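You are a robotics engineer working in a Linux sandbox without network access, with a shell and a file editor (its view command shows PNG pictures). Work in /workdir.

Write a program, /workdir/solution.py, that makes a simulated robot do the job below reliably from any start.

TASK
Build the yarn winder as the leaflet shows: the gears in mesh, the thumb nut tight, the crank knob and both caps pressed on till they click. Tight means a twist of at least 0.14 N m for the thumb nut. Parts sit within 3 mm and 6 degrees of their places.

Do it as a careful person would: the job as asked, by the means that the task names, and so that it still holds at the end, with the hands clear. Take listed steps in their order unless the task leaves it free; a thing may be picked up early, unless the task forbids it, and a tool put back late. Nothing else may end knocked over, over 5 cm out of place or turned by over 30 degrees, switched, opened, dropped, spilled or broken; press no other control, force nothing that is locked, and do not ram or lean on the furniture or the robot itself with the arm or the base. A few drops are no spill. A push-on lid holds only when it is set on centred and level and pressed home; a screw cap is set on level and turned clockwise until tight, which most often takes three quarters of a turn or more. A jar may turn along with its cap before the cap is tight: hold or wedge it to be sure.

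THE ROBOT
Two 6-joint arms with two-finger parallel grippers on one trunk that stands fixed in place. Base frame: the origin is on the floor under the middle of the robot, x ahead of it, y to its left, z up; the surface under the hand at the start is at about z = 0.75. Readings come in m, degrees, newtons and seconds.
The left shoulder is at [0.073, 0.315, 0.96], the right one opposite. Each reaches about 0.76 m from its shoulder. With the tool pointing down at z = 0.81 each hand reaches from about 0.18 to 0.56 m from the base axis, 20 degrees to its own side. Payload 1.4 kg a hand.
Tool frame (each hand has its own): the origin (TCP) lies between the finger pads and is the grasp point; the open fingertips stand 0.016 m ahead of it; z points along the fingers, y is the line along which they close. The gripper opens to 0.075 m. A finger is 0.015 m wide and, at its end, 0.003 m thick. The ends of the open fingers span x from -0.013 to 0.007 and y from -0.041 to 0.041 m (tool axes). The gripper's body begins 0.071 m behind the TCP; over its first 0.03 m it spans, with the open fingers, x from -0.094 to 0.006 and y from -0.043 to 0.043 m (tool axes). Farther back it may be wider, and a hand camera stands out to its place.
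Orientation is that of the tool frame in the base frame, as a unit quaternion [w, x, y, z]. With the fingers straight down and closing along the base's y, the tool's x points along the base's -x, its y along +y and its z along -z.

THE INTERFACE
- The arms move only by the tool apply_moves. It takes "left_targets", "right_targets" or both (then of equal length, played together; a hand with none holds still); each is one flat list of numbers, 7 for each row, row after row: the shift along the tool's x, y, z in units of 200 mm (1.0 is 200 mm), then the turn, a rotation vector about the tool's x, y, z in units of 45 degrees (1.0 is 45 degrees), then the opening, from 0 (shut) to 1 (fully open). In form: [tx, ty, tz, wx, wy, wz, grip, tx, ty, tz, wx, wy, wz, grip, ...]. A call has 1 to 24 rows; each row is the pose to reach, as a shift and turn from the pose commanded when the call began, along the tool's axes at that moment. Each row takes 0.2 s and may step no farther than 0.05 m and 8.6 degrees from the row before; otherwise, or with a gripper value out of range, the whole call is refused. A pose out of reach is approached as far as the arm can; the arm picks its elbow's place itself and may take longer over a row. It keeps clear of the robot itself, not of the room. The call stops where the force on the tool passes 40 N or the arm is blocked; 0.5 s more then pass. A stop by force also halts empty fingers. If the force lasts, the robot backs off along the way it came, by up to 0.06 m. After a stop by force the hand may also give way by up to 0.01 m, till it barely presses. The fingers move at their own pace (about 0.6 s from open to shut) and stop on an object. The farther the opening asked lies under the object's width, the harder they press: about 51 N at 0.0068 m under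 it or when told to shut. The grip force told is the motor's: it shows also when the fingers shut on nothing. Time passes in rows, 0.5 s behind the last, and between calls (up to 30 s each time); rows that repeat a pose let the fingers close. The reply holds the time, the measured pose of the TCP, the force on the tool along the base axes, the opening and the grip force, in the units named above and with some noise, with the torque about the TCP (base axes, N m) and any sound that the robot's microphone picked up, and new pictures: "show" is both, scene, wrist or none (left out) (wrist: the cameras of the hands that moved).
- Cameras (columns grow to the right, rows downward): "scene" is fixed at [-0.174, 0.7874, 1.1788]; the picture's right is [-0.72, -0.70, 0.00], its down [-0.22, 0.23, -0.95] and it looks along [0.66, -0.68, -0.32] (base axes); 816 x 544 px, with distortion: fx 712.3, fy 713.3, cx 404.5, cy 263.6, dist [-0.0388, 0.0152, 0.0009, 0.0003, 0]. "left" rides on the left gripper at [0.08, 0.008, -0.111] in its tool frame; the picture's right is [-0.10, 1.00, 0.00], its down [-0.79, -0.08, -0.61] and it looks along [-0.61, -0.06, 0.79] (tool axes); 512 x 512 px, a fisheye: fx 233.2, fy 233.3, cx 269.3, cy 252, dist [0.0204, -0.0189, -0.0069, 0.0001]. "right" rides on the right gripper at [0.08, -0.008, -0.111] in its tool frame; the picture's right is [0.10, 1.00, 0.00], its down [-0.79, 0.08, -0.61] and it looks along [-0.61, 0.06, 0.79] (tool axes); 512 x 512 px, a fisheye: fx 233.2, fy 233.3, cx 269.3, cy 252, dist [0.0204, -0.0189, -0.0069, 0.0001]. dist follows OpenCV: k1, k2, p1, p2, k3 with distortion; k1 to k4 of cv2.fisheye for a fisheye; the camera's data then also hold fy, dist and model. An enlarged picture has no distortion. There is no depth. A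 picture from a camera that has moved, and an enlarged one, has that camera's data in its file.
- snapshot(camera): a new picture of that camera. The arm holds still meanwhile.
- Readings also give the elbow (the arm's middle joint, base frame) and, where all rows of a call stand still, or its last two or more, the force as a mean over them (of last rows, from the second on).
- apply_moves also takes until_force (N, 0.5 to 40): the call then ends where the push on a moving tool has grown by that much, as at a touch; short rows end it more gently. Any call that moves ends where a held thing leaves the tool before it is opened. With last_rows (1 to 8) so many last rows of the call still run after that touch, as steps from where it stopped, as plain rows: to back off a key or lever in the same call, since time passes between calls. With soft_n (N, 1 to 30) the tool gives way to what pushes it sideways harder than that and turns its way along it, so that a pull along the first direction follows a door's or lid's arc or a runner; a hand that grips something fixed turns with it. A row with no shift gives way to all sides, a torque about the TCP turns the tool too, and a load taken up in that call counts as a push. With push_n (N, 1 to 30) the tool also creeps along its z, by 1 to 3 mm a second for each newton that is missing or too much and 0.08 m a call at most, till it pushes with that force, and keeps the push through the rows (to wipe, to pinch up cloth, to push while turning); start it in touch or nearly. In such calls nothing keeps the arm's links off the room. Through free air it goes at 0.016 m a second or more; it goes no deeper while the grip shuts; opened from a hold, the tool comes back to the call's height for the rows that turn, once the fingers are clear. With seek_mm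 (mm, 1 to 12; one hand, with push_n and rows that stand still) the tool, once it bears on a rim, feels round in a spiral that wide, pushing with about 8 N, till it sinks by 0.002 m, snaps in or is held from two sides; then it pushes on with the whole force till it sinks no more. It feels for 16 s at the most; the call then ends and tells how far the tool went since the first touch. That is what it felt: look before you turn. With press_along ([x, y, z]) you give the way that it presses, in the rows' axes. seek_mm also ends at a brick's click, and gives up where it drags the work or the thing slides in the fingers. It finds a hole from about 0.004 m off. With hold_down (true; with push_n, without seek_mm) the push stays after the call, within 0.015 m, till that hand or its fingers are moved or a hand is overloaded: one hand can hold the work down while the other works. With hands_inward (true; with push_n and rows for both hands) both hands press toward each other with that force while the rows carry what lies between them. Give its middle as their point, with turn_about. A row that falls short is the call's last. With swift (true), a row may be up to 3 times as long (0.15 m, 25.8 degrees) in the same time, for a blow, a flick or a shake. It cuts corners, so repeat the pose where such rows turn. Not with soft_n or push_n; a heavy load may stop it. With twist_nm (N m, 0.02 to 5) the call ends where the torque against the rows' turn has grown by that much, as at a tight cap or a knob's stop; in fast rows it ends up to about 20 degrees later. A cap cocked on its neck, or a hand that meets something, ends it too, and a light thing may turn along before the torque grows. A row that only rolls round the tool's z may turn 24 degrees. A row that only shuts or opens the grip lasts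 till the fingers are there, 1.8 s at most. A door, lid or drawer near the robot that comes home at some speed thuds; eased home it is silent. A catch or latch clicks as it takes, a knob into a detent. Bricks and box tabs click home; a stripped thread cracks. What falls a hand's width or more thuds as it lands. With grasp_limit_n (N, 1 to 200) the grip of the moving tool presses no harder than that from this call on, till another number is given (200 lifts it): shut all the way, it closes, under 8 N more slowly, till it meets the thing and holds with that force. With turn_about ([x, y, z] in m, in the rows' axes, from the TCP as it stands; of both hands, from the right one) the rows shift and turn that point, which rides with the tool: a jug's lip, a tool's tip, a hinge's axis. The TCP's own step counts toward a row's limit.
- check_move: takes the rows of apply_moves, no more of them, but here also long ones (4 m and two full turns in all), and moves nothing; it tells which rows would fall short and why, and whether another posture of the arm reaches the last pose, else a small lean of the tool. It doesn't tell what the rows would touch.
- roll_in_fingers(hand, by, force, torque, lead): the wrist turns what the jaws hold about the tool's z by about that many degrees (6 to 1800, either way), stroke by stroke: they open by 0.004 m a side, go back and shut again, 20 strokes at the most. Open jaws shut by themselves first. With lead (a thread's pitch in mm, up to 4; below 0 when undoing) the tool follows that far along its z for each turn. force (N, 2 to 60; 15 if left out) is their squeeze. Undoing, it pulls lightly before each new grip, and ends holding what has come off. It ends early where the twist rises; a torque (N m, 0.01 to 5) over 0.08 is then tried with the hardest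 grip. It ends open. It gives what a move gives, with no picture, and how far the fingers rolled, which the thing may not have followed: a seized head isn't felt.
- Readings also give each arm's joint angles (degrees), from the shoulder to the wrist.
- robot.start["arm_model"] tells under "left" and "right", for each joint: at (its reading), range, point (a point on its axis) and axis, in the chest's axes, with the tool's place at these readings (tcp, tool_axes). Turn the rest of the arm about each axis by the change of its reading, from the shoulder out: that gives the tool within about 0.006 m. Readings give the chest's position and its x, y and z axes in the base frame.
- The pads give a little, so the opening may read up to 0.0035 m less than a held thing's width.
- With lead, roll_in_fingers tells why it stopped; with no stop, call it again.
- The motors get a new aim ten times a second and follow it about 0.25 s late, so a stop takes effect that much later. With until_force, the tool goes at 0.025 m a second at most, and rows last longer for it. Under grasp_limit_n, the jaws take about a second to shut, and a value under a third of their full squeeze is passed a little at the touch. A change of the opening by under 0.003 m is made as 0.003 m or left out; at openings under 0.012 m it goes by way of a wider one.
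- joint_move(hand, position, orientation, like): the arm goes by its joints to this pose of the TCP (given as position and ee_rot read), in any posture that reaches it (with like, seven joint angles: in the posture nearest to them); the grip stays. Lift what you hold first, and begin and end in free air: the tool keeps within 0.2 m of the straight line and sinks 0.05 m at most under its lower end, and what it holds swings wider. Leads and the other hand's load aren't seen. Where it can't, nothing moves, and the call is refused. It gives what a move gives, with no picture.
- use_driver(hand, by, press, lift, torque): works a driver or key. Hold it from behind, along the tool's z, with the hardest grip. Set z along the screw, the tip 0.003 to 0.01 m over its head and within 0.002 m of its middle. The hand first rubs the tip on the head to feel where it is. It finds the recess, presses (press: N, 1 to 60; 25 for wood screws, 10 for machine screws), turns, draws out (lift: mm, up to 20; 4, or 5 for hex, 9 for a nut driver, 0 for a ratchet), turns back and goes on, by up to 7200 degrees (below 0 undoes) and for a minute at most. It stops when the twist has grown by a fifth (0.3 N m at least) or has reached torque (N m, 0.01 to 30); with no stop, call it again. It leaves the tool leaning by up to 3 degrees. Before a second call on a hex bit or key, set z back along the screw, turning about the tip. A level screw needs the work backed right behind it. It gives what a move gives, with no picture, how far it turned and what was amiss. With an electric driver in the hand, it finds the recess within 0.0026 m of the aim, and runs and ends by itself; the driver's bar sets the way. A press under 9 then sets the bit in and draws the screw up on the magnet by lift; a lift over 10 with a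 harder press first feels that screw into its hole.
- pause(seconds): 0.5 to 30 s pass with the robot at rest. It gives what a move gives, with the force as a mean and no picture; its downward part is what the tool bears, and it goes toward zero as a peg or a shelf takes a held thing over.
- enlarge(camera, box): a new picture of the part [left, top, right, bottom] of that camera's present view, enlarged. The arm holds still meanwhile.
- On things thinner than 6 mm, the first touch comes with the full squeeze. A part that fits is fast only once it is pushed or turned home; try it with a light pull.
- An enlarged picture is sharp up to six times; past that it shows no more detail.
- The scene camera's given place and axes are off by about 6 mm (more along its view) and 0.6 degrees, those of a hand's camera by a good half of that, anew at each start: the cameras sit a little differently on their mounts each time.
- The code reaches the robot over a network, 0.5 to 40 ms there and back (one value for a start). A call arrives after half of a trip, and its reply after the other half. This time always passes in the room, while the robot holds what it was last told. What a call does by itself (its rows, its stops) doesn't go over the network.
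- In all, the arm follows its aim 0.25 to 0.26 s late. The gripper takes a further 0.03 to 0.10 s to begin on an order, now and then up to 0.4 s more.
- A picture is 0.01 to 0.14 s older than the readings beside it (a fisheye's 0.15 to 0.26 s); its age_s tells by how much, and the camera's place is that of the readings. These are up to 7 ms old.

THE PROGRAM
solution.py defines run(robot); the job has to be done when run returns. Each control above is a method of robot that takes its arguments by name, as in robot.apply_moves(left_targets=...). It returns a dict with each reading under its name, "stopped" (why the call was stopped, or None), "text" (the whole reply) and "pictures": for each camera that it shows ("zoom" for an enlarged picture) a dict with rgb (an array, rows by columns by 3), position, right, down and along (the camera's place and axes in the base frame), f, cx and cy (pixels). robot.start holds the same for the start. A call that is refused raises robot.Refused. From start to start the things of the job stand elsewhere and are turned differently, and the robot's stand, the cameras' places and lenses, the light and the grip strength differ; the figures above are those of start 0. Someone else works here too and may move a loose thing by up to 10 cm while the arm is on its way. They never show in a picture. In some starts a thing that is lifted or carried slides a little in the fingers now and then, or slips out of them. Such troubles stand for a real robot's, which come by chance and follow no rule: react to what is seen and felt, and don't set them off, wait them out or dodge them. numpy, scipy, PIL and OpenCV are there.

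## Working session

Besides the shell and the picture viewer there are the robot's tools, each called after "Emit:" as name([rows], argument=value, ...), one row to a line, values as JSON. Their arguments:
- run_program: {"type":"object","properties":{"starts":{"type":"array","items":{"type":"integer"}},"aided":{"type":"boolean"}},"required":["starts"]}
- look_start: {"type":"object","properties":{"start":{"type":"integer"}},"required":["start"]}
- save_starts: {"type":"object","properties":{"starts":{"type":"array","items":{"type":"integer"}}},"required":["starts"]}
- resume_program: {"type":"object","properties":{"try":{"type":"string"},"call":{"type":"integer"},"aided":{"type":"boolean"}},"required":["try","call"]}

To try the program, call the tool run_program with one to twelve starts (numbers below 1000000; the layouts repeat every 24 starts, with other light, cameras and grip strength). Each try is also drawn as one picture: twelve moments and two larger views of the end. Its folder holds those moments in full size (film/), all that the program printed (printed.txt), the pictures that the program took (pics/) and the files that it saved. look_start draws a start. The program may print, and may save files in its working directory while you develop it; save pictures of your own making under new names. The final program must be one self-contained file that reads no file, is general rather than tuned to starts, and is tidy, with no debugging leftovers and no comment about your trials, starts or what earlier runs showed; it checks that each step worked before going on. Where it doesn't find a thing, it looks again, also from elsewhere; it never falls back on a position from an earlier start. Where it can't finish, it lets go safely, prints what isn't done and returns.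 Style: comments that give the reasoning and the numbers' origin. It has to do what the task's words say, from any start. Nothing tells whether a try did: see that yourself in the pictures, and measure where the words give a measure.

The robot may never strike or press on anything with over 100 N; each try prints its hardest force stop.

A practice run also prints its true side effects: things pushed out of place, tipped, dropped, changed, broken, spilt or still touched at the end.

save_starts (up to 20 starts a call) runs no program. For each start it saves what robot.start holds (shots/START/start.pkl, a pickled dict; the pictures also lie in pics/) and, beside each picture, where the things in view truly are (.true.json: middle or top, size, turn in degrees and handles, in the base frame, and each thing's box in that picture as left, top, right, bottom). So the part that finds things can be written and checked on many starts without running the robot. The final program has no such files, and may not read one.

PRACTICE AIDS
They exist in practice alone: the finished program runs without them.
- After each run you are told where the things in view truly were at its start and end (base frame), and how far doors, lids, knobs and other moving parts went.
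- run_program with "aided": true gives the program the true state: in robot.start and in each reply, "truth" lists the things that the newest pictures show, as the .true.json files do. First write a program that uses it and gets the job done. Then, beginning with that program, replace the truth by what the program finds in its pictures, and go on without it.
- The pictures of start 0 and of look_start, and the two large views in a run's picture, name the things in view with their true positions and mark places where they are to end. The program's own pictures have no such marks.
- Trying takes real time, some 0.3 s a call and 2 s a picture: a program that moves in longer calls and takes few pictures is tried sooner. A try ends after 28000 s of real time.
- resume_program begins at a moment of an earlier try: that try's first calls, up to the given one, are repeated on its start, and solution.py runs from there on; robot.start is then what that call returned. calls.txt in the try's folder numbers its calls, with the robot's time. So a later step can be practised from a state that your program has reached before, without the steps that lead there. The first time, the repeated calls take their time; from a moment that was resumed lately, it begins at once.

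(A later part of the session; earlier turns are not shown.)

Emit:
run_program(starts=[50,51,59,36,46,47,33,34,39,43])

```text
start 50: the program ran to its end; ended at 1960 s after 1028 calls; force stops 0; side effects: none; picture: runs/044_start50/film.png
truly, at the start (base frame, m): yarn winder base middle [0.363, 0.124, 0.827], turned -158.0 degrees; large gear middle [0.471, 0.421, 0.77], turned -150.0 degrees; medium gear middle [0.291, 0.382, 0.767], turned -88.0 degrees; small gear middle [0.49, 0.28, 0.779], turned -90.0 degrees; yarn plate middle [0.377, -0.259, 0.766], turned -49.0 degrees; winding cone middle [0.477, -0.167, 0.8], turned -168.0 degrees; tall yarn guide middle [0.477, -0.217, 0.814], turned -97.0 degrees; short yarn guide middle [0.47, -0.276, 0.794], turned -97.0 degrees; thumb nut middle [0.312, 0.461, 0.757], turned 104.0 degrees; axle cap middle [0.349, 0.389, 0.764], turned -80.0 degrees; crank knob middle [0.39, 0.281, 0.768], turned -152.0 degrees; cone cap middle [0.273, -0.145, 0.764], turned 84.0 degrees; gear board middle [0.405, 0.345, 0.754], turned -90.0 degrees; cone board middle [0.384, -0.195, 0.762], turned -97.0 degrees; yarn winder leaflet middle [0.662, -0.018, 0.883], turned -88.0 degrees
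truly, at the end (base frame, m): yarn winder base middle [0.364, 0.124, 0.827], turned -158.0 degrees; large gear middle [0.446, 0.156, 0.787], turned 59.0 degrees; medium gear middle [0.38, 0.13, 0.784], turned -124.0 degrees; small gear middle [0.343, 0.115, 0.796], turned -115.0 degrees; yarn plate middle [0.342, 0.115, 0.815], turned 5.0 degrees; winding cone middle [0.343, 0.116, 0.853], turned -99.0 degrees; tall yarn guide middle [0.278, 0.09, 0.81], turned -158.0 degrees; short yarn guide middle [0.255, 0.054, 0.79], turned 22.0 degrees; thumb nut middle [0.446, 0.156, 0.805], turned -3.0 degrees; axle cap middle [0.38, 0.13, 0.8], turned -121.0 degrees; crank knob middle [0.463, 0.184, 0.807], turned -72.0 degrees; cone cap middle [0.342, 0.115, 0.903], turned 14.0 degrees; gear board middle [0.405, 0.345, 0.754], turned -90.0 degrees; cone board middle [0.383, -0.195, 0.762], turned -97.0 degrees
solution.py:1977: RuntimeWarning: invalid value encountered in arccos
  say('screw', arm.name, np.arccos(-hold[2, 2]) / DEG, sweep / DEG)  #DBG
fitting the crank knob: the crank knob is not where it was.
END 11 1028 1960 2399 197 515

start 51: the program ran to its end; ended at 2790 s after 1369 calls; force stops 0; side effects: none; picture: runs/044_start51/film.png
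truly, at the start (base frame, m): yarn winder base middle [0.506, -0.036, 0.827], turned -53.0 degrees; large gear middle [0.567, 0.285, 0.77], turned -90.0 degrees; medium gear middle [0.493, 0.164, 0.767], turned -87.0 degrees; small gear middle [0.427, 0.173, 0.779], turned 89.0 degrees; yarn plate middle [0.439, -0.412, 0.766], turned 43.0 degrees; winding cone middle [0.592, -0.26, 0.8], turned -36.0 degrees; tall yarn guide middle [0.602, -0.326, 0.814], turned -90.0 degrees; short yarn guide middle [0.602, -0.386, 0.794], turned -90.0 degrees; thumb nut middle [0.419, 0.336, 0.765], turned 3.0 degrees; axle cap middle [0.439, 0.284, 0.764], turned -9.0 degrees; crank knob middle [0.393, 0.286, 0.768], turned 40.0 degrees; cone cap middle [0.55, -0.323, 0.764], turned -158.0 degrees; gear board middle [0.505, 0.245, 0.754], turned -90.0 degrees; cone board middle [0.507, -0.316, 0.762], turned -90.0 degrees
truly, at the end (base frame, m): yarn winder base middle [0.506, -0.036, 0.827], turned -52.0 degrees; large gear middle [0.452, 0.034, 0.787], turned 139.0 degrees; medium gear middle [0.495, -0.022, 0.784], turned -102.0 degrees; small gear middle [0.52, -0.054, 0.796], turned 80.0 degrees; yarn plate middle [0.519, -0.054, 0.815], turned 80.0 degrees; winding cone middle [0.52, -0.054, 0.853], turned -16.0 degrees; tall yarn guide middle [0.54, -0.333, 0.769], turned 0.0 degrees; short yarn guide middle [0.603, -0.121, 0.79], turned -52.0 degrees; thumb nut middle [0.452, 0.034, 0.805], turned -111.0 degrees; axle cap middle [0.495, -0.022, 0.8], turned 66.0 degrees; crank knob middle [0.427, 0.056, 0.807], turned 73.0 degrees; cone cap middle [0.52, -0.054, 0.903], turned -113.0 degrees; cone board middle [0.505, -0.315, 0.762], turned -90.0 degrees; gear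 board middle [0.505, 0.245, 0.754], turned -90.0 degrees
fitting the large gear: the large gear has slipped out.
fitting the large gear: the large gear is not where it was.
fitting the tall yarn guide: the tall yarn guide does not find its peg.
fitting the tall yarn guide: the tall yarn guide is nowhere to be seen.
fitting the tall yarn guide: the fingers do not get round the tall yarn guide.
END 10 1369 2790 3026 310 537

start 59: the program ran to its end; ended at 1756 s after 937 calls; force stops 0; side effects: none; picture: runs/044_start59/film.png
truly, at the start (base frame, m): yarn winder base middle [0.318, 0.133, 0.827], turned -171.0 degrees; large gear middle [0.417, 0.435, 0.77], turned -90.0 degrees; medium gear middle [0.241, 0.394, 0.767], turned 170.0 degrees; small gear middle [0.438, 0.312, 0.779], turned -123.0 degrees; yarn plate middle [0.28, -0.229, 0.766], turned -170.0 degrees; winding cone middle [0.461, -0.045, 0.768], turned -178.0 degrees; tall yarn guide middle [0.467, -0.206, 0.814], turned -93.0 degrees; short yarn guide middle [0.465, -0.266, 0.794], turned -93.0 degrees; thumb nut middle [0.27, 0.474, 0.765], turned 81.0 degrees; axle cap middle [0.318, 0.524, 0.756], turned -111.0 degrees; crank knob middle [0.303, 0.301, 0.768], turned 76.0 degrees; cone cap middle [0.387, -0.208, 0.764], turned -101.0 degrees; cone board middle [0.373, -0.192, 0.762], turned -93.0 degrees; gear board middle [0.355, 0.395, 0.754], turned -90.0 degrees; yarn winder leaflet middle [0.614, 0.146, 0.883], turned -90.0 degrees
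truly, at the end (base frame, m): yarn winder base middle [0.359, 0.135, 0.827], turned -167.0 degrees; large gear middle [0.445, 0.155, 0.787], turned -12.0 degrees; medium gear middle [0.376, 0.139, 0.784], turned 161.0 degrees; small gear middle [0.336, 0.13, 0.796], turned 47.0 degrees; yarn plate middle [0.336, 0.13, 0.815], turned 170.0 degrees; winding cone middle [0.336, 0.13, 0.853], turned -54.0 degrees; tall yarn guide middle [0.27, 0.115, 0.81], turned -167.0 degrees; short yarn guide middle [0.241, 0.082, 0.79], turned 13.0 degrees; thumb nut middle [0.445, 0.155, 0.805], turned -18.0 degrees; crank knob middle [0.477, 0.148, 0.807], turned 145.0 degrees; cone cap middle [0.337, 0.13, 0.903], turned -96.0 degrees; gear board middle [0.355, 0.395, 0.754], turned -90.0 degrees; cone board middle [0.372, -0.192, 0.762], turned -93.0 degrees
END 11 937 1756 2153 138 514

start 36: the program ran to its end; ended at 2329 s after 1161 calls; force stops 0; side effects: none; picture: runs/044_start36/film.png
truly, at the start (base frame, m): yarn winder base middle [0.453, 0.115, 0.827], turned -89.0 degrees; large gear middle [0.464, 0.491, 0.77], turned 1.0 degrees; medium gear middle [0.3, 0.274, 0.763], turned -178.0 degrees; small gear middle [0.467, 0.302, 0.779], turned -145.0 degrees; yarn plate middle [0.401, -0.212, 0.766], turned -6.0 degrees; winding cone middle [0.504, -0.096, 0.8], turned 118.0 degrees; tall yarn guide middle [0.518, -0.206, 0.814], turned -104.0 degrees; short yarn guide middle [0.504, -0.264, 0.794], turned -104.0 degrees; thumb nut middle [0.453, 0.382, 0.765], turned 102.0 degrees; axle cap middle [0.392, 0.448, 0.764], turned 5.0 degrees; crank knob middle [0.405, 0.341, 0.768], turned -177.0 degrees; cone cap middle [0.268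, -0.197, 0.756], turned 89.0 degrees; cone board middle [0.429, -0.173, 0.762], turned -104.0 degrees; gear board middle [0.405, 0.395, 0.754], turned -90.0 degrees
truly, at the end (base frame, m): yarn winder base middle [0.453, 0.116, 0.827], turned -88.0 degrees; large gear middle [0.45, 0.203, 0.787], turned 74.0 degrees; medium gear middle [0.452, 0.133, 0.784], turned -65.0 degrees; small gear middle [0.453, 0.092, 0.796], turned -87.0 degrees; yarn plate middle [0.454, 0.092, 0.815], turned -27.0 degrees; winding cone middle [0.453, 0.092, 0.853], turned 141.0 degrees; tall yarn guide middle [0.456, 0.024, 0.81], turned -88.0 degrees; short yarn guide middle [0.482, -0.011, 0.79], turned -88.0 degrees; thumb nut middle [0.45, 0.204, 0.805], turned 60.0 degrees; axle cap middle [0.452, 0.133, 0.8], turned 21.0 degrees; crank knob middle [0.459, 0.235, 0.807], turned 102.0 degrees; cone cap middle [0.454, 0.092, 0.903], turned 107.0 degrees; gear board middle [0.405, 0.395, 0.754], turned -90.0 degrees; cone board middle [0.428, -0.173, 0.762], turned -104.0 degrees
fitting the axle cap: the axle cap is not where it was.
fitting the crank knob: the crank knob does not find its peg.
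END 11 1161 2329 2730 208 526

start 46: the program ran to its end; ended at 2290 s after 1126 calls; force stops 0; side effects: none; picture: runs/044_start46/film.png
truly, at the start (base frame, m): yarn winder base middle [0.554, -0.005, 0.827], turned -93.0 degrees; large gear middle [0.528, 0.329, 0.77], turned -168.0 degrees; medium gear middle [0.39, 0.243, 0.767], turned -82.0 degrees; small gear middle [0.503, 0.212, 0.779], turned 33.0 degrees; yarn plate middle [0.541, -0.248, 0.766], turned 165.0 degrees; winding cone middle [0.677, -0.259, 0.768], turned 79.0 degrees; tall yarn guide middle [0.579, -0.324, 0.814], turned -100.0 degrees; short yarn guide middle [0.568, -0.383, 0.794], turned -100.0 degrees; thumb nut middle [0.58, 0.422, 0.757], turned 161.0 degrees; axle cap middle [0.409, 0.403, 0.76], turned 58.0 degrees; crank knob middle [0.555, 0.161, 0.76], turned 35.0 degrees; cone cap middle [0.388, -0.181, 0.764], turned -126.0 degrees; cone board middle [0.487, -0.297, 0.762], turned -100.0 degrees; gear board middle [0.505, 0.295, 0.754], turned -90.0 degrees
truly, at the end (base frame, m): yarn winder base middle [0.552, -0.005, 0.827], turned -93.0 degrees; large gear middle [0.556, 0.083, 0.787], turned 138.0 degrees; medium gear middle [0.553, 0.013, 0.784], turned -155.0 degrees; small gear middle [0.551, -0.028, 0.796], turned 22.0 degrees; yarn plate middle [0.551, -0.028, 0.815], turned -158.0 degrees; winding cone middle [0.551, -0.028, 0.853], turned -111.0 degrees; tall yarn guide middle [0.547, -0.097, 0.81], turned -93.0 degrees; short yarn guide middle [0.571, -0.133, 0.79], turned -93.0 degrees; thumb nut middle [0.556, 0.083, 0.805], turned 88.0 degrees; axle cap middle [0.553, 0.013, 0.8], turned -103.0 degrees; crank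 knob middle [0.532, 0.105, 0.807], turned -26.0 degrees; cone cap middle [0.551, -0.028, 0.903], turned -39.0 degrees; cone board middle [0.486, -0.297, 0.762], turned -100.0 degrees; gear board middle [0.505, 0.295, 0.754], turned -90.0 degrees
fitting the crank knob: the crank knob sits badly in the fingers.
fitting the winding cone: the winding cone has slipped out.
END 11 1126 2290 2776 261 536

start 47: the program ran to its end; ended at 2010 s after 994 calls; force stops 0; side effects: none; picture: runs/044_start47/film.png
truly, at the start (base frame, m): yarn winder base middle [0.492, -0.109, 0.827], turned -176.0 degrees; large gear middle [0.555, 0.328, 0.77], turned -148.0 degrees; medium gear middle [0.485, 0.173, 0.767], turned -131.0 degrees; small gear middle [0.568, 0.193, 0.779], turned 72.0 degrees; yarn plate middle [0.468, -0.426, 0.766], turned 13.0 degrees; winding cone middle [0.639, -0.268, 0.8], turned -72.0 degrees; tall yarn guide middle [0.639, -0.346, 0.814], turned -93.0 degrees; short yarn guide middle [0.635, -0.406, 0.794], turned -93.0 degrees; thumb nut middle [0.423, 0.253, 0.765], turned -44.0 degrees; axle cap middle [0.451, 0.383, 0.756], turned -171.0 degrees; crank knob middle [0.387, 0.201, 0.767], turned 173.0 degrees; cone cap middle [0.443, -0.3, 0.764], turned -170.0 degrees; gear board middle [0.496, 0.248, 0.754], turned -86.0 degrees; cone board middle [0.544, -0.331, 0.762], turned -93.0 degrees
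truly, at the end (base frame, m): yarn winder base middle [0.486, -0.107, 0.827], turned -176.0 degrees; large gear middle [0.574, -0.1, 0.787], turned -175.0 degrees; medium gear middle [0.503, -0.105, 0.784], turned -116.0 degrees; small gear middle [0.463, -0.109, 0.796], turned -45.0 degrees; yarn plate middle [0.462, -0.109, 0.815], turned 15.0 degrees; winding cone middle [0.462, -0.108, 0.853], turned -59.0 degrees; tall yarn guide middle [0.394, -0.114, 0.81], turned 5.0 degrees; short yarn guide middle [0.361, -0.141, 0.79], turned 4.0 degrees; thumb nut middle [0.574, -0.1, 0.805], turned -55.0 degrees; axle cap middle [0.503, -0.106, 0.8], turned -92.0 degrees; crank knob middle [0.541, -0.103, 0.807], turned 114.0 degrees; cone cap middle [0.463, -0.109, 0.903], turned -147.0 degrees; cone board middle [0.543, -0.331, 0.762], turned -93.0 degrees; gear board middle [0.496, 0.248, 0.754], turned -86.0 degrees
END 11 994 2010 2619 144 401

start 33: the program ran to its end; ended at 1637 s after 826 calls; force stops 0; side effects: none; picture: runs/044_start33/film.png
truly, at the start (base frame, m): yarn winder base middle [0.452, 0.089, 0.827], turned -22.0 degrees; large gear middle [0.535, 0.483, 0.77], turned 139.0 degrees; medium gear middle [0.379, 0.25, 0.759], turned 89.0 degrees; small gear middle [0.442, 0.328, 0.779], turned -180.0 degrees; yarn plate middle [0.342, -0.24, 0.766], turned -153.0 degrees; winding cone middle [0.511, -0.334, 0.768], turned 4.0 degrees; tall yarn guide middle [0.542, -0.186, 0.814], turned -91.0 degrees; short yarn guide middle [0.541, -0.246, 0.794], turned -91.0 degrees; thumb nut middle [0.387, 0.505, 0.76], turned 124.0 degrees; axle cap middle [0.435, 0.442, 0.764], turned -60.0 degrees; crank knob middle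 [0.515, 0.28, 0.76], turned -135.0 degrees; cone cap middle [0.335, -0.093, 0.764], turned -92.0 degrees; cone board middle [0.447, -0.175, 0.762], turned -91.0 degrees; gear board middle [0.455, 0.395, 0.754], turned -90.0 degrees
truly, at the end (base frame, m): yarn winder base middle [0.45, 0.089, 0.827], turned -23.0 degrees; large gear middle [0.369, 0.122, 0.787], turned 139.0 degrees; medium gear middle [0.433, 0.095, 0.784], turned -15.0 degrees; small gear middle [0.471, 0.079, 0.796], turned -47.0 degrees; yarn plate middle [0.471, 0.079, 0.815], turned 73.0 degrees; winding cone middle [0.471, 0.079, 0.853], turned 63.0 degrees; tall yarn guide middle [0.535, 0.053, 0.81], turned -23.0 degrees; short yarn guide middle [0.577, 0.063, 0.79], turned -23.0 degrees; thumb nut middle [0.368, 0.122, 0.805], turned 3.0 degrees; axle cap middle [0.434, 0.095, 0.8], turned 143.0 degrees; crank knob middle [0.344, 0.144, 0.807], turned 120.0 degrees; cone cap middle [0.471, 0.08, 0.903], turned -71.0 degrees; gear board middle [0.455, 0.395, 0.754], turned -90.0 degrees; cone board middle [0.445, -0.175, 0.762], turned -91.0 degrees
END 11 826 1638 2045 132 403

start 34: the program ran to its end; ended at 1780 s after 862 calls; force stops 0; side effects: none; picture: runs/044_start34/film.png
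truly, at the start (base frame, m): yarn winder base middle [0.517, -0.051, 0.827], turned -164.0 degrees; large gear middle [0.556, 0.339, 0.77], turned 166.0 degrees; medium gear middle [0.544, 0.124, 0.763], turned 145.0 degrees; small gear middle [0.463, 0.103, 0.771], turned -156.0 degrees; yarn plate middle [0.407, -0.372, 0.766], turned -176.0 degrees; winding cone middle [0.572, -0.242, 0.8], turned -16.0 degrees; tall yarn guide middle [0.607, -0.318, 0.814], turned -73.0 degrees; short yarn guide middle [0.624, -0.375, 0.794], turned -73.0 degrees; thumb nut middle [0.431, 0.301, 0.765], turned -71.0 degrees; axle cap middle [0.441, 0.361, 0.759], turned -173.0 degrees; crank knob middle [0.399, 0.188, 0.779], turned 91.0 degrees; cone cap middle [0.432, -0.257, 0.764], turned 179.0 degrees; gear board middle [0.478, 0.245, 0.754], turned -89.0 degrees; cone board middle [0.513, -0.336, 0.762], turned -73.0 degrees
truly, at the end (base frame, m): yarn winder base middle [0.513, -0.047, 0.827], turned -162.0 degrees; large gear middle [0.597, -0.02, 0.787], turned -179.0 degrees; medium gear middle [0.53, -0.042, 0.784], turned 128.0 degrees; small gear middle [0.491, -0.054, 0.796], turned -151.0 degrees; yarn plate middle [0.407, -0.372, 0.766], turned -176.0 degrees; winding cone middle [0.572, -0.242, 0.8], turned -16.0 degrees; tall yarn guide middle [0.607, -0.318, 0.814], turned -73.0 degrees; short yarn guide middle [0.624, -0.375, 0.794], turned -73.0 degrees; thumb nut middle [0.597, -0.02, 0.805], turned -27.0 degrees; axle cap middle [0.441, 0.361, 0.759], turned -173.0 degrees; crank knob middle [0.399, 0.188, 0.779], turned 91.0 degrees; cone cap middle [0.432, -0.257, 0.764], turned 179.0 degrees; cone board middle [0.513, -0.336, 0.762], turned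 -73.0 degrees; gear board middle [0.478, 0.245, 0.754], turned -89.0 degrees
fitting the thumb nut: the left arm stopped (stopped in row 3 (left hand): the arm was blocked; the commanded pose is now the measured one).
fitting the thumb nut: the left arm stopped (stopped in row 3 (left hand): the arm was blocked; the commanded pose is now the measured one).
fitting the thumb nut: the left arm stopped (stopped in row 3 (left hand): the arm was blocked; the commanded pose is now the measured one).
END 3 862 1780 2083 149 494

start 39: the program ran to its end; ended at 2016 s after 1030 calls; force stops 0; side effects: none; picture: runs/044_start39/film.png
truly, at the start (base frame, m): yarn winder base middle [0.488, 0.11, 0.827], turned -89.0 degrees; large gear middle [0.521, 0.524, 0.768], turned 100.0 degrees; medium gear middle [0.366, 0.248, 0.759], turned 54.0 degrees; small gear middle [0.437, 0.325, 0.779], turned 24.0 degrees; yarn plate middle [0.351, -0.253, 0.765], turned -164.0 degrees; winding cone middle [0.551, -0.12, 0.8], turned -96.0 degrees; tall yarn guide middle [0.579, -0.193, 0.814], turned -96.0 degrees; short yarn guide middle [0.573, -0.253, 0.794], turned -96.0 degrees; thumb nut middle [0.357, 0.513, 0.762], turned -128.0 degrees; axle cap middle [0.404, 0.372, 0.764], turned -15.0 degrees; crank knob middle [0.351, 0.352, 0.779], turned 90.0 degrees; cone cap middle [0.348, -0.027, 0.756], turned -47.0 degrees; cone board middle [0.485, -0.174, 0.762], turned -96.0 degrees; gear board middle [0.431, 0.407, 0.754], turned -90.0 degrees
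truly, at the end (base frame, m): yarn winder base middle [0.487, 0.111, 0.827], turned -88.0 degrees; large gear middle [0.484, 0.199, 0.787], turned 81.0 degrees; medium gear middle [0.487, 0.128, 0.784], turned 124.0 degrees; small gear middle [0.487, 0.088, 0.796], turned 47.0 degrees; yarn plate middle [0.487, 0.088, 0.815], turned -133.0 degrees; winding cone middle [0.487, 0.088, 0.853], turned -65.0 degrees; tall yarn guide middle [0.489, 0.019, 0.81], turned -88.0 degrees; short yarn guide middle [0.515, -0.015, 0.79], turned -88.0 degrees; thumb nut middle [0.484, 0.199, 0.805], turned 151.0 degrees; axle cap middle [0.486, 0.128, 0.8], turned 7.0 degrees; crank knob middle [0.489, 0.231, 0.807], turned 128.0 degrees; cone cap middle [0.488, 0.088, 0.903], turned -14.0 degrees; gear board middle [0.431, 0.407, 0.754], turned -90.0 degrees; cone board middle [0.484, -0.173, 0.762], turned -96.0 degrees
fitting the yarn plate: the yarn plate is nowhere to be seen.
fitting the winding cone: the winding cone has shifted in the fingers.
END 11 1030 2016 2373 193 523

start 43: the program ran to its end; ended at 1575 s after 788 calls; force stops 0; side effects: none; picture: runs/044_start43/film.png
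truly, at the start (base frame, m): yarn winder base middle [0.528, 0.024, 0.827], turned -87.0 degrees; large gear middle [0.495, 0.414, 0.767], turned -13.0 degrees; medium gear middle [0.347, 0.249, 0.767], turned 110.0 degrees; small gear middle [0.531, 0.249, 0.779], turned -80.0 degrees; yarn plate middle [0.318, -0.121, 0.763], turned 83.0 degrees; winding cone middle [0.551, -0.224, 0.8], turned -13.0 degrees; tall yarn guide middle [0.527, -0.288, 0.814], turned -98.0 degrees; short yarn guide middle [0.519, -0.348, 0.794], turned -98.0 degrees; thumb nut middle [0.435, 0.3, 0.765], turned -61.0 degrees; axle cap middle [0.368, 0.328, 0.764], turned -131.0 degrees; crank knob middle [0.373, 0.182, 0.763], turned -44.0 degrees; cone cap middle [0.321, -0.261, 0.764], turned 8.0 degrees; cone board middle [0.434, -0.265, 0.762], turned -98.0 degrees; gear board middle [0.453, 0.294, 0.754], turned -93.0 degrees
truly, at the end (base frame, m): yarn winder base middle [0.526, 0.025, 0.827], turned -87.0 degrees; large gear middle [0.522, 0.112, 0.787], turned 123.0 degrees; medium gear middle [0.525, 0.042, 0.784], turned -151.0 degrees; small gear middle [0.527, 0.001, 0.796], turned -146.0 degrees; yarn plate middle [0.527, 0.001, 0.815], turned 34.0 degrees; winding cone middle [0.527, 0.001, 0.853], turned 40.0 degrees; tall yarn guide middle [0.531, -0.067, 0.81], turned -87.0 degrees; short yarn guide middle [0.558, -0.101, 0.79], turned -86.0 degrees; thumb nut middle [0.522, 0.112, 0.805], turned 153.0 degrees; axle cap middle [0.525, 0.042, 0.8], turned -50.0 degrees; crank knob middle [0.504, 0.14, 0.807], turned 35.0 degrees; cone cap middle [0.528, 0.001, 0.903], turned -5.0 degrees; cone board middle [0.434, -0.265, 0.762], turned -98.0 degrees; gear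 board middle [0.453, 0.294, 0.754], turned -93.0 degrees
END 11 788 1574 1951 123 404
```

```bash
cd /workdir; cat dev/lg.sh; grep -n "screw\|  nut\|While\|^      \|  ! " runs/044_start34/log.txt | cut -c1-200 | tail -60
```

```text
#!/bin/bash
# lg.sh RUN [from-pattern] [lines]: condensed log
grep -v '^      \|^  nut' /workdir/runs/$1/log.txt | sed 's/np.float64(\([0-9.]*\))/\1/g; s/  */ /g; s/\[ /[/g; s/ \]/]/g' | awk -v p="${2:-.}" '$0~p{f=1} f' | head -${3:-60} | cut -c1-${4:-130}
87:screw left 60.0 60.0
89:  nut 0 0.0 7.86 [ 0.07  0.09  7.85  0.05 -0.05 -0.65] 0.9
91:  nut 3 176.07 7.24 [ 0.01  0.03  7.17  0.05 -0.04  1.16] 0.9
93:  nut 6 351.38 6.56 [  0.01   0.02   6.5    0.09  -0.02 -15.43] 0.9
95:  nut 9 176.45 5.89 [  0.     0.     5.9   -0.01  -0.03 -14.42] 0.91
97:  nut 12 352.65 5.29 [  0.09   0.09   5.31   0.01  -0.05 -14.68] 0.91
99:  nut 15 177.11 4.69 [  0.1    0.1    4.7   -0.04  -0.06 -14.28] 0.89
101:  nut 18 354.32 4.09 [  0.13   0.16   4.08   0.07  -0.04 -13.97] 0.88
103:  nut 21 177.45 3.46 [  0.06   0.09   3.41   0.05   0.03 -14.55] 0.89
105:  nut 24 354.72 2.8 [  0.09   0.11   2.76   0.01   0.04 -14.26] 0.9
107:  nut 27 175.04 2.15 [  0.03   0.01   2.15  -0.     0.   -15.04] 0.88
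109:  nut 30 348.13 1.55 [  0.05   0.03   1.52   0.02   0.   -15.42] 0.88
110:      29.37 1.02 7.25 
111:      43.34 0.73 7.98 
112:      57.61 0.75 9.61 
113:      61.0 0.72 10.24 
114:      15.0 0.85 7.15 
115:      29.15 0.77 7.23 
116:      43.38 0.55 7.98 
117:      57.83 0.53 9.67 
119:  nut 32 117.58 1.11 [  0.02   0.05   1.08   0.03   0.05 -14.41] 0.91
120:      15.0 0.67 7.14 
121:      29.33 0.48 7.27 
122:      43.85 0.59 8.08 
123:      58.26 0.5 9.88 
128:  nut 33 175.34 0.88 [-0.    0.04  1.32  0.08  0.06 -0.24] 0.88
129:      15.0 0.71 7.12 
130:      29.29 0.59 7.28 
131:      43.7 0.48 8.02 
132:      58.23 0.54 9.86 
134:  nut 34 233.03 1.12 [ 0.05  0.1   0.67 -0.    0.06 -0.87] 0.91
135:      15.0 1.01 7.17 
136:      28.99 0.52 7.26 
137:      32.47 0.8 7.37 
138:  ! 596 left stopped in row 3 (left hand): the arm was blocked; the commanded pose is now the measured one
139:While fitting the thumb nut: the left arm stopped (stopped in row 3 (left hand): the arm was blocked; the commanded pose is now the measured one).
156:screw left 60.0 60.0
158:  nut 0 0.0 0.31 [ -0.02  -0.04   0.58   0.06   0.   -15.8 ] 0.9
159:      4.0 0.75 7.41 
160:      7.25 0.99 7.3 
161:      10.26 1.03 7.22 
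162:      13.22 0.62 7.17 
163:      16.6 0.48 7.13 
164:      20.12 0.63 7.12 
165:  ! 729 left stopped in row 3 (left hand): the arm was blocked; the commanded pose is now the measured one
166:While fitting the thumb nut: the left arm stopped (stopped in row 3 (left hand): the arm was blocked; the commanded pose is now the measured one).
180:screw left 60.0 60.0
182:  nut 0 0.0 0.48 [ 0.06  0.06  0.5  -0.04 -0.   -0.81] 0.9
183:      4.0 0.57 7.41 
184:  ! 857 left stopped in row 3 (left hand): the arm was blocked; the commanded pose is now the measured one
185:While fitting the thumb nut: the left arm stopped (stopped in row 3 (left hand): the arm was blocked; the commanded pose is now the measured one).
```

```bash
cd /workdir; awk '/short yarn guide [0-9]+ s/{f=1} f' runs/044_start51/log.txt | cut -c1-170 | head -130
```

```text
[checkpoint 1135 short yarn guide 2288 s]
grasp tall yarn guide right 3 40.0 1.1
 lies [-0.07 -0.62  0.09 -0.05 -0.14 -1.54] 0.81
 gripped [ 1.04  0.45 -0.4 ] 11.2 12.0
 held [-0.65  0.1  -0.35  0.52 -2.2   0.04] 0.81
 held [-0.09  0.01 -0.55 -0.14  0.47 -0.07] 0.83
 gear large gear [-0.02  0.06 -0.12  0.01 -0.01 -0.43] 0.59
 gear medium gear [-0.05 -0.09 -0.1   0.    0.    0.2 ] 0.67
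 gear small gear [-0.02 -0.03 -0.03 -0.   -0.    0.29] 0.56
 base [-1.62  1.39 -0.69] [-0.01 -0.05 -0.12] 0.66
   peck along/side/z [ 0.57  8.42 -1.37] [0. 3.] 2.5 
 held [ 0.12 -0.   -0.13 -0.16 -0.07  0.08] 0.84
 gear large gear [-0.01  0.05 -0.07 -0.01 -0.02 -0.14] 0.55
 gear medium gear [ 0.02 -0.02 -0.05  0.   -0.    0.02] 0.71
 gear small gear [-0.   -0.08 -0.07 -0.   -0.    0.39] 0.75
 base [-0.14  0.15 -0.31] [-0.01 -0.07  0.04] 0.65
 held [ 0.01  0.01 -0.02 -0.12 -0.57  0.02] 0.81
 gear large gear [ 0.08  0.12 -0.08  0.01 -0.01 -0.4 ] 0.47
 gear medium gear [ 0.15 -0.09 -0.14  0.01 -0.    0.35] 0.7
 gear small gear [ 0.05  0.05  0.05  0.   -0.    0.59] 0.62
 base [-0.12  0.06  0.23] [-0.04 -0.05 -0.15] 0.55
   peck along/side/z [ 1.56  8.02 -1.53] [-0.  3.] 3.75 
 held [ 0.12 -0.01 -0.24 -0.03  0.47 -0.01] 0.82
 gear large gear [ 0.01  0.05 -0.08  0.01 -0.01  0.02] 0.48
 gear medium gear [ 0.12 -0.05 -0.1   0.01 -0.   -0.28] 0.69
 gear small gear [-0.04 -0.08 -0.08 -0.    0.   -0.12] 0.71
 base [ 0.16 -0.12  0.11] [-0.01 -0.06  0.19] 0.64
 held [ 0.02 -0.02  0.03  0.02 -0.66  0.16] 0.82
 gear large gear [ 0.07  0.13 -0.11  0.   -0.01  0.02] 0.44
 gear medium gear [ 0.08 -0.08 -0.12  0.01 -0.    0.1 ] 0.7
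 gear small gear [-0.01  0.01  0.01  0.    0.   -0.16] 0.55
 base [ 0.28 -0.5  -0.16] [-0.02 -0.06 -0.06] 0.65
 held [ 0.09 -0.02 -0.19 -0.05  0.45 -0.06] 0.79
 gear large gear [ 0.04  0.08 -0.06  0.   -0.01  0.06] 0.48
 gear medium gear [ 0.07 -0.07 -0.12  0.01 -0.   -0.16] 0.69
 gear small gear [-0.02 -0.04 -0.04 -0.    0.    0.1 ] 0.64
 base [-0.35  0.45 -0.1 ] [ 0.   -0.04  0.03] 0.64
   peck along/side/z [ 1.5   8.21 -1.83] [0. 3.] 5.0 
 held [ 0.08  0.02  0.04 -0.04 -0.03  0.01] 0.84
 gear large gear [ 0.12  0.07  0.03 -0.   -0.   -0.07] 0.47
 gear medium gear [ 0.04 -0.02 -0.04  0.    0.    0.09] 0.69
 gear small gear [-0.02 -0.   -0.01 -0.    0.   -0.16] 0.64
 base [0.43 0.23 0.17] [-0.02 -0.03  0.  ] 0.65
   peck along/side/z [ 1.44  8.43 -2.19] [0. 3.] 5.0 
While fitting the tall yarn guide: the tall yarn guide does not find its peg.
 set down [-2.94  4.17 10.72  1.09  0.02  0.01]
 fixture [(array([ 0.4 ,  1.98, -0.06]), np.float64(0.72)), (array([ 0.35,  1.97, -0.09]), np.float64(0.72))]
 fixture [(array([ 0.21, -0.05, -0.12]), np.float64(0.77)), (array([ 0.22, -0.03, -0.12]), np.float64(0.77))]
 fixture [(array([ 0.43,  1.91, -0.09]), np.float64(0.72)), (array([ 0.44,  1.93, -0.11]), np.float64(0.72))]
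 gear large gear [ 0.    0.    0.   -0.    0.   -3.33] 0.0
 gear medium gear [-0.14 -0.05 -0.06  0.    0.   -0.51] 0.7
 gear small gear [  0.   0.   0.  -0.   0. -10.] 0.0
 base [-0.21 -1.05  0.25] [ 0.03 -0.1   0.11] 0.61
 gear large gear [-0.05 -0.07  0.01 -0.02  0.01  0.43] 0.72
 gear medium gear [-0.13 -0.06 -0.02  0.    0.   -0.8 ] 0.6
 gear small gear [ 0.01  0.14  0.18  0.    0.   -0.8 ] 0.68
 base [-0.51 -0.04 -0.62] [ 0.08 -0.    0.08] 0.65
 inspected tall yarn guide [-0.09  0.1   1.33  0.07  0.07 -0.03] [np.float64(0.0), np.float64(0.0), np.float64(0.0)]
found tall yarn guide 0.34 
While fitting the tall yarn guide: the tall yarn guide is nowhere to be seen.
 fixture [(array([-0.27,  1.31, -0.08]), np.float64(0.7)), (array([-0.32,  1.17, -0.16]), np.float64(0.7))]
 fixture [(array([-0.47, -0.05, -0.06]), np.float64(0.78)), (array([-0.51, -0.03, -0.09]), np.float64(0.78))]
 fixture [(array([-0.31,  0.1 , -0.07]), np.float64(0.76)), (array([-0.35,  0.19, -0.09]), np.float64(0.76))]
 gear large gear [ 0.    0.    0.   -0.    0.   -3.33] 0.0
 gear medium gear [-0.25 -0.07 -0.1   0.   -0.    0.73] 0.71
 gear small gear [  0.   0.   0.   0.  -0. -10.] 0.0
 base [-0.83 -0.22 -0.42] [ 0.03 -0.08  0.08] 0.63
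 gear large gear [-0.03  0.05 -0.08 -0.03  0.01  0.18] 0.71
 gear medium gear [-0.18  0.01  0.11 -0.    0.01  5.02] 0.5
 gear small gear [ 0.13  0.08  0.07  0.    0.   -0.48] 0.58
 gear large gear [-0.05  0.06 -0.12 -0.02 -0.    0.01] 0.71
 gear medium gear [-0.16  0.04  0.11 -0.01  0.01 -0.61] 0.62
 gear small gear [0.13 0.02 0.02 0.   0.   0.02] 0.56
 base [ 0.12 -0.56  0.64] [ 0.01 -0.04  0.16] 0.57
 inspected tall yarn guide [ 0.01  0.09  1.32 -0.06  0.02 -0.02] [np.float64(0.0), np.float64(0.0), np.float64(0.0)]
found tall yarn guide 0.37 
grasp tall yarn guide right 3 -80.0 6.37
 lies [0.01 0.32 0.52 0.07 0.48 1.58] 0.66
While fitting the tall yarn guide: the fingers do not get round the tall yarn guide.
```

```bash
cd /workdir; grep -n "^59[0-9] \|^72[5-9] \|^85[5-7] " runs/044_start34/calls.log | cut -c1-220; echo; grep "^11[3-9][0-9] " runs/044_start51/calls.log | cut -c1-200 | head -40; ls runs/044_start51 runs/044_start51/ov | head -30; ls runs/044_start51/ov | wc -l
```

```text
471:590 left rows 9 lag [-0.09 -0.23 -0.05 -0.19  0.43 -0.12] at [-34.17  54.94  -7.83 -12.99  17.79 -12.75] xyz [594.1 -12.4 805.3] slack 27 
472:591 left rows 9 lag [-0.19 -0.23  0.15 -0.5   0.54  0.13] at [-34.38  54.85  -7.58 -13.25  17.98 -12.56] xyz [592.9 -13.5 805.4] slack 27 
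473:592 left rows 4 lag [-0.18 -0.21  0.06 -0.27  0.55 -0.03] at [-34.38  54.87  -7.67 -13.02  18.   -12.73] xyz [592.7 -13.4 805.1] slack 27 
474:593 left rows 11 lag [-0.31 -1.97 -1.66 -5.16  1.39 -0.49] at [-30.76  53.64  -4.66 -16.12   2.71  -3.5 ] xyz [592.3 -10.9 803.6] slack 27 
475:594 left rows 5 lag [-0.15 -2.17 -1.12 -5.66  0.35  0.  ] at [-26.97  54.    -5.42 -15.34 -12.98   5.93] xyz [592.9  -8.2 804.4] slack 29 
476:595 left rows 6 lag [-0.17 -3.16 -1.61 -8.09  0.17 -0.19] at [-26.14  54.43  -6.28 -14.28 -16.46   8.04] xyz [592.8  -7.4 803.7] slack 29 
477:596 left rows 3 lag [-0.24 -3.33 -1.75 -8.31 -0.04 -0.22] at [-25.43  54.8   -7.6  -13.19 -19.84  10.2 ] xyz [594.3  -8.5 806.8] slack 28 stopped in row 3 (left hand): the arm was blocked; the commanded pose is now t
478:597 left rows 4 lag [ 0.01  0.01  0.11 -0.22  0.02 -0.01] at [-25.42  54.81  -7.49 -13.41 -19.83  10.2 ] xyz [594.4  -8.4 806.6] slack 27 
479:598 left rows 6 lag [ 0.    0.79 -0.1   0.45 -0.03 -0.01] at [-25.42  51.06  -8.81  -7.43 -19.85  10.18] xyz [592.9  -7.8 836.8] slack 27 
480:599 left rows 24 lag [-0.43  0.43 -0.87  0.29  0.38 -0.37] at [37.07  8.28  0.37 79.32 -1.4   5.25] xyz [ 278.5  465.1 1001.9] slack 9 
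560:725 left rows 3 lag [-0.31 -3.05 -2.09 -7.86  1.76 -0.52] at [-32.    53.85  -5.07 -15.62   7.81  -6.5 ] xyz [591.8 -11.5 803.2] slack 30 
561:726 left rows 3 lag [-0.16 -3.06 -2.07 -7.78  1.03 -0.34] at [-31.08  53.66  -4.66 -16.06   4.04  -4.42] xyz [592.  -11.  803.4] slack 30 
562:727 left rows 3 lag [-0.16 -3.07 -1.96 -7.88  0.78 -0.14] at [-30.2   53.54  -4.34 -16.45   0.3   -2.09] xyz [592.  -10.5 803.5] slack 30 
563:728 left rows 3 lag [-0.15 -3.11 -1.81 -7.95  0.7  -0.21] at [-29.27  53.51  -4.25 -16.54  -3.41   0.07] xyz [592.1  -9.6 803.6] slack 30 
564:729 left rows 3 lag [-0.17 -3.21 -1.8  -8.45  0.54 -0.54] at [-28.41  53.54  -4.54 -16.76  -7.04   1.88] xyz [593.7 -10.3 806.4] slack 30 stopped in row 3 (left hand): the arm was blocked; the commanded pose is now t
644:855 left rows 4 lag [-0.11 -0.25 -0.24  0.17  0.19 -0.31] at [-34.17  55.08  -8.22 -12.56  17.53 -12.94] xyz [594.1 -13.5 805. ] slack 27 
645:856 left rows 13 lag [-0.1  -3.05 -2.24 -8.04  1.42 -0.53] at [-33.37  54.67  -6.79 -13.91  13.85 -10.65] xyz [592.6 -12.6 802.5] slack 27 
646:857 left rows 3 lag [-0.27 -3.05 -2.57 -7.87  1.98 -1.13] at [-32.67  54.22  -6.21 -14.89  10.98  -8.99] xyz [594.1 -13.  805.5] slack 29 stopped in row 3 (left hand): the arm was blocked; the commanded pose is now t

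1132 right rows 13 lag [0.34 0.14 0.07 0.07 0.28 0.13] at [ -0.25  49.73 -44.56  69.21  44.78 -73.  ] xyz [ 578.7 -215.   951.3] slack 8 
1133 right rows 7 lag [ 0.05  0.74 -0.83  1.04  0.49 -0.12] at [ -0.39  49.47 -42.02  67.12  44.73 -73.05] xyz [ 578.8 -216.4  942.1] slack 9 
1136 right rows 16 lag [ 0.31 -0.48  0.18  0.35  0.53  0.  ] at [-3.17 34.65 -5.31 20.11  4.22 -6.26] xyz [ 595.8 -322.2  898.4] slack 11 
1137 right rows 9 lag [ 0.   -0.44 -0.    0.39  0.66 -0.05] at [-3.33 35.69 -3.99 17.85  4.1  -6.1 ] xyz [ 596.3 -324.   885.5] slack 28 
1139 right rows 15 lag [ 0.3  -0.42 -0.05  0.44  0.13  0.26] at [-2.7  38.41 -0.09 11.24  2.26 -4.43] xyz [ 595.7 -322.1  850.6] slack 29 
1140 right rows 18 lag [ 0.16 -0.4  -0.19  0.69  0.48  0.13] at [-3.13 38.57 -0.55 11.68  2.79 -4.8 ] xyz [ 596.2 -324.9  851.1] slack 29 
1141 right rows 18 lag [ 0.25 -0.36 -0.17  0.61  0.21  0.13] at [-3.18 38.69 -0.65 11.65  2.61 -4.91] xyz [ 596.6 -326.   850.7] slack 29 
1142 right rows 4 lag [ 0.26 -0.36  0.02  0.06  0.22  0.15] at [-3.17 38.69 -0.46 11.1   2.62 -4.89] xyz [ 597.6 -325.9  850.7] slack 31 
1143 right rows 6 lag [ 0.23  0.57  0.5  -0.01 -0.1   0.19] at [-2.95 36.09 -3.93 18.04  2.53 -4.71] xyz [ 594.7 -323.8  881. ] slack 29 
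1145 right rows 10 lag [ 0.22 -0.44  0.05  0.38  0.05  0.46] at [ 18.17  36.24  -5.44  21.09  13.97 -18.14] xyz [ 557.  -108.7  885.4] slack 27 
1146 right rows 9 lag [ 0.07 -0.48 -0.04  0.48  0.56 -0.18] at [ 18.18  37.26  -4.12  18.91  14.22 -18.56] xyz [ 556.8 -108.2  872.5] slack 28 
1150 right rows 16 lag [ 0.15 -1.39 -0.34 -1.41  0.85  0.13] at [ 18.91  37.27  -1.09  15.3   13.74 -17.47] xyz [ 551.9 -103.4  861. ] slack 30 
1151 right rows 6 lag [ 0.24  0.58  0.46 -0.12  0.11  0.05] at [ 19.11  36.42  -2.28  18.07  13.88 -17.46] xyz [ 548.6 -102.1  870.3] slack 30 
1152 right rows 10 lag [ 0.24 -0.51 -0.08  0.6   0.35  0.15] at [ 18.64  36.77  -2.86  17.63  13.69 -17.76] xyz [ 554.5 -105.5  871.5] slack 29 
1156 right rows 10 lag [ 0.05 -0.63  0.13  0.28  0.74  0.15] at [ 18.55  36.67  -2.62  17.25  13.87 -17.8 ] xyz [ 554.9 -105.7  871.8] slack 29 
1160 right rows 19 lag [ 0.17 -1.89 -0.59 -2.09  0.72  0.17] at [ 19.18  37.56  -1.88  16.42  12.85 -17.34] xyz [ 551.6 -103.4  860.7] slack 29 
1161 right rows 7 lag [0.16 0.64 0.08 0.3  0.25 0.12] at [ 19.31  36.78  -3.49  19.63  13.12 -17.26] xyz [ 548.7 -102.3  871.2] slack 29 
1162 right rows 10 lag [ 0.08 -0.28 -0.33  0.98  0.71  0.09] at [ 18.73  37.34  -3.95  19.02  13.38 -17.76] xyz [ 554.2 -105.6  870.3] slack 29 
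1166 right rows 10 lag [ 0.09 -0.52 -0.14  0.62  0.62  0.17] at [ 18.65  36.87  -3.14  17.82  13.58 -17.79] xyz [ 555.2 -105.5  872. ] slack 29 
1170 right rows 10 lag [ 0.1  -0.57  0.03  0.49  0.6   0.25] at [ 18.69  37.27  -4.02  18.95  13.34 -17.94] xyz [ 555.2 -105.9  871.5] slack 28 
1174 right rows 22 lag [ 0.3  -2.21 -1.15 -2.66  0.59  0.14] at [ 19.27  37.66  -1.86  16.19  12.77 -17.54] xyz [ 552.  -102.8  860.1] slack 29 
1175 right rows 8 lag [0.13 0.49 0.4  0.02 0.26 0.11] at [ 19.36  36.69  -3.16  19.17  13.06 -17.47] xyz [ 548.8 -102.1  870.8] slack 29 
1176 right rows 10 lag [ 0.22 -0.57  0.13  0.36  0.41 -0.06] at [ 18.83  36.99  -3.2   17.92  13.24 -18.1 ] xyz [ 554.9 -105.1  870.9] slack 29 
1180 right rows 22 lag [ 0.22 -2.3  -0.83 -3.03  0.79  0.17] at [ 19.24  37.68  -1.8   16.    12.89 -17.51] xyz [ 552.3 -102.6  860. ] slack 29 
1181 right rows 8 lag [0.18 0.44 0.23 0.07 0.1  0.2 ] at [ 19.39  36.64  -3.33  19.11  13.02 -17.35] xyz [ 549.8 -101.5  872.4] slack 29 
1182 right rows 3 lag [ 0.16  0.15  0.95 -0.47  0.11  0.2 ] at [ 19.52  35.38  -4.41  21.89  13.16 -17.19] xyz [ 546.2 -101.   884.8] slack 28 
1183 right rows 12 lag [ 0.24 -0.54  0.59  0.09  0.72 -0.23] at [-2.93 36.05 -2.44 15.87  3.34 -5.12] xyz [ 595.2 -321.6  876.6] slack 26 
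1184 right rows 9 lag [-0.   -0.45  0.47  0.16  0.71 -0.01] at [-3.02 37.29 -1.26 13.69  3.08 -4.7 ] xyz [ 595.  -322.9  862.8] slack 30 
1185 right rows 13 lag [ 0.2  -1.83 -0.63 -0.13  0.1   0.1 ] at [-2.82 37.58 -0.65 11.3   2.46 -4.58] xyz [ 600.  -323.   861.5] slack 30 
1186 right rows 4 lag [ 0.24 -0.55  0.02 -0.26  0.12 -0.  ] at [-2.79 38.86  0.01 11.17  2.48 -4.69] xyz [ 594.5 -322.4  846.1] slack 31 
1187 right rows 9 lag [0.11 0.41 0.21 0.3  0.14 0.03] at [-2.68 34.19 -7.73 24.33  2.62 -4.67] xyz [ 592.2 -320.9  909. ] slack 27 
1188 right rows 16 lag [ 0.41  0.62 -0.32 -0.07  0.01  0.37] at [-36.5    6.8    1.81  74.99   1.36  -9.66] xyz [ 288.2 -473.  1001. ] slack 13 
1189 left rows 11 lag [ 0.11  0.32  0.34 -0.25 -0.08  0.01] at [ 18.9   24.96 -16.4   71.4   -1.86   3.28] xyz [421.8 420.8 978. ] slack 13 
1191 left rows 10 lag [-0.15  0.24 -0.04  0.18  0.17 -0.24] at [ 0.57 19.41 -5.06 50.48 -1.28 -0.07] xyz [482.5 300.4 970.3] slack 21 
1193 left rows 12 lag [-0.13  0.07  0.26  0.06  0.04  0.18] at [-19.44  19.5   -3.76  77.86  17.98 -10.25] xyz [359.8 240.8 968.8] slack 7 
1195 left rows 17 lag [ 0.04  0.19 -0.11  0.26  0.06 -0.08] at [-25.49  13.2    0.84  68.47  -8.62  43.4 ] xyz [362.4 161.4 970.8] slack 12 
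1197 left rows 13 lag [-0.19  0.43 -0.28  0.29  0.27 -0.08] at [-30.74  41.12 -40.3   73.88  -1.25  -1.2 ] xyz [453.6  60.8 972.1] slack 9 
1199 left rows 14 lag [ 0.04  0.35 -0.06  0.17 -0.05  0.17] at [-29.43  24.97 -14.9   70.04   9.55 -48.92] xyz [403.  100.7 970.8] slack 13 
runs/044_start51:
calls.log
calls.txt
film
film.png
job1021.pkl
job1066.pkl
job1102.pkl
job1135.pkl
job541.pkl
job569.pkl
job603.pkl
job909.pkl
job939.pkl
job980.pkl
log.txt
ov
pics
printed.txt
solution.py

runs/044_start51/ov:
000.jpg
001.jpg
002.jpg
003.jpg
004.jpg
005.jpg
006.jpg
007.jpg
141
```

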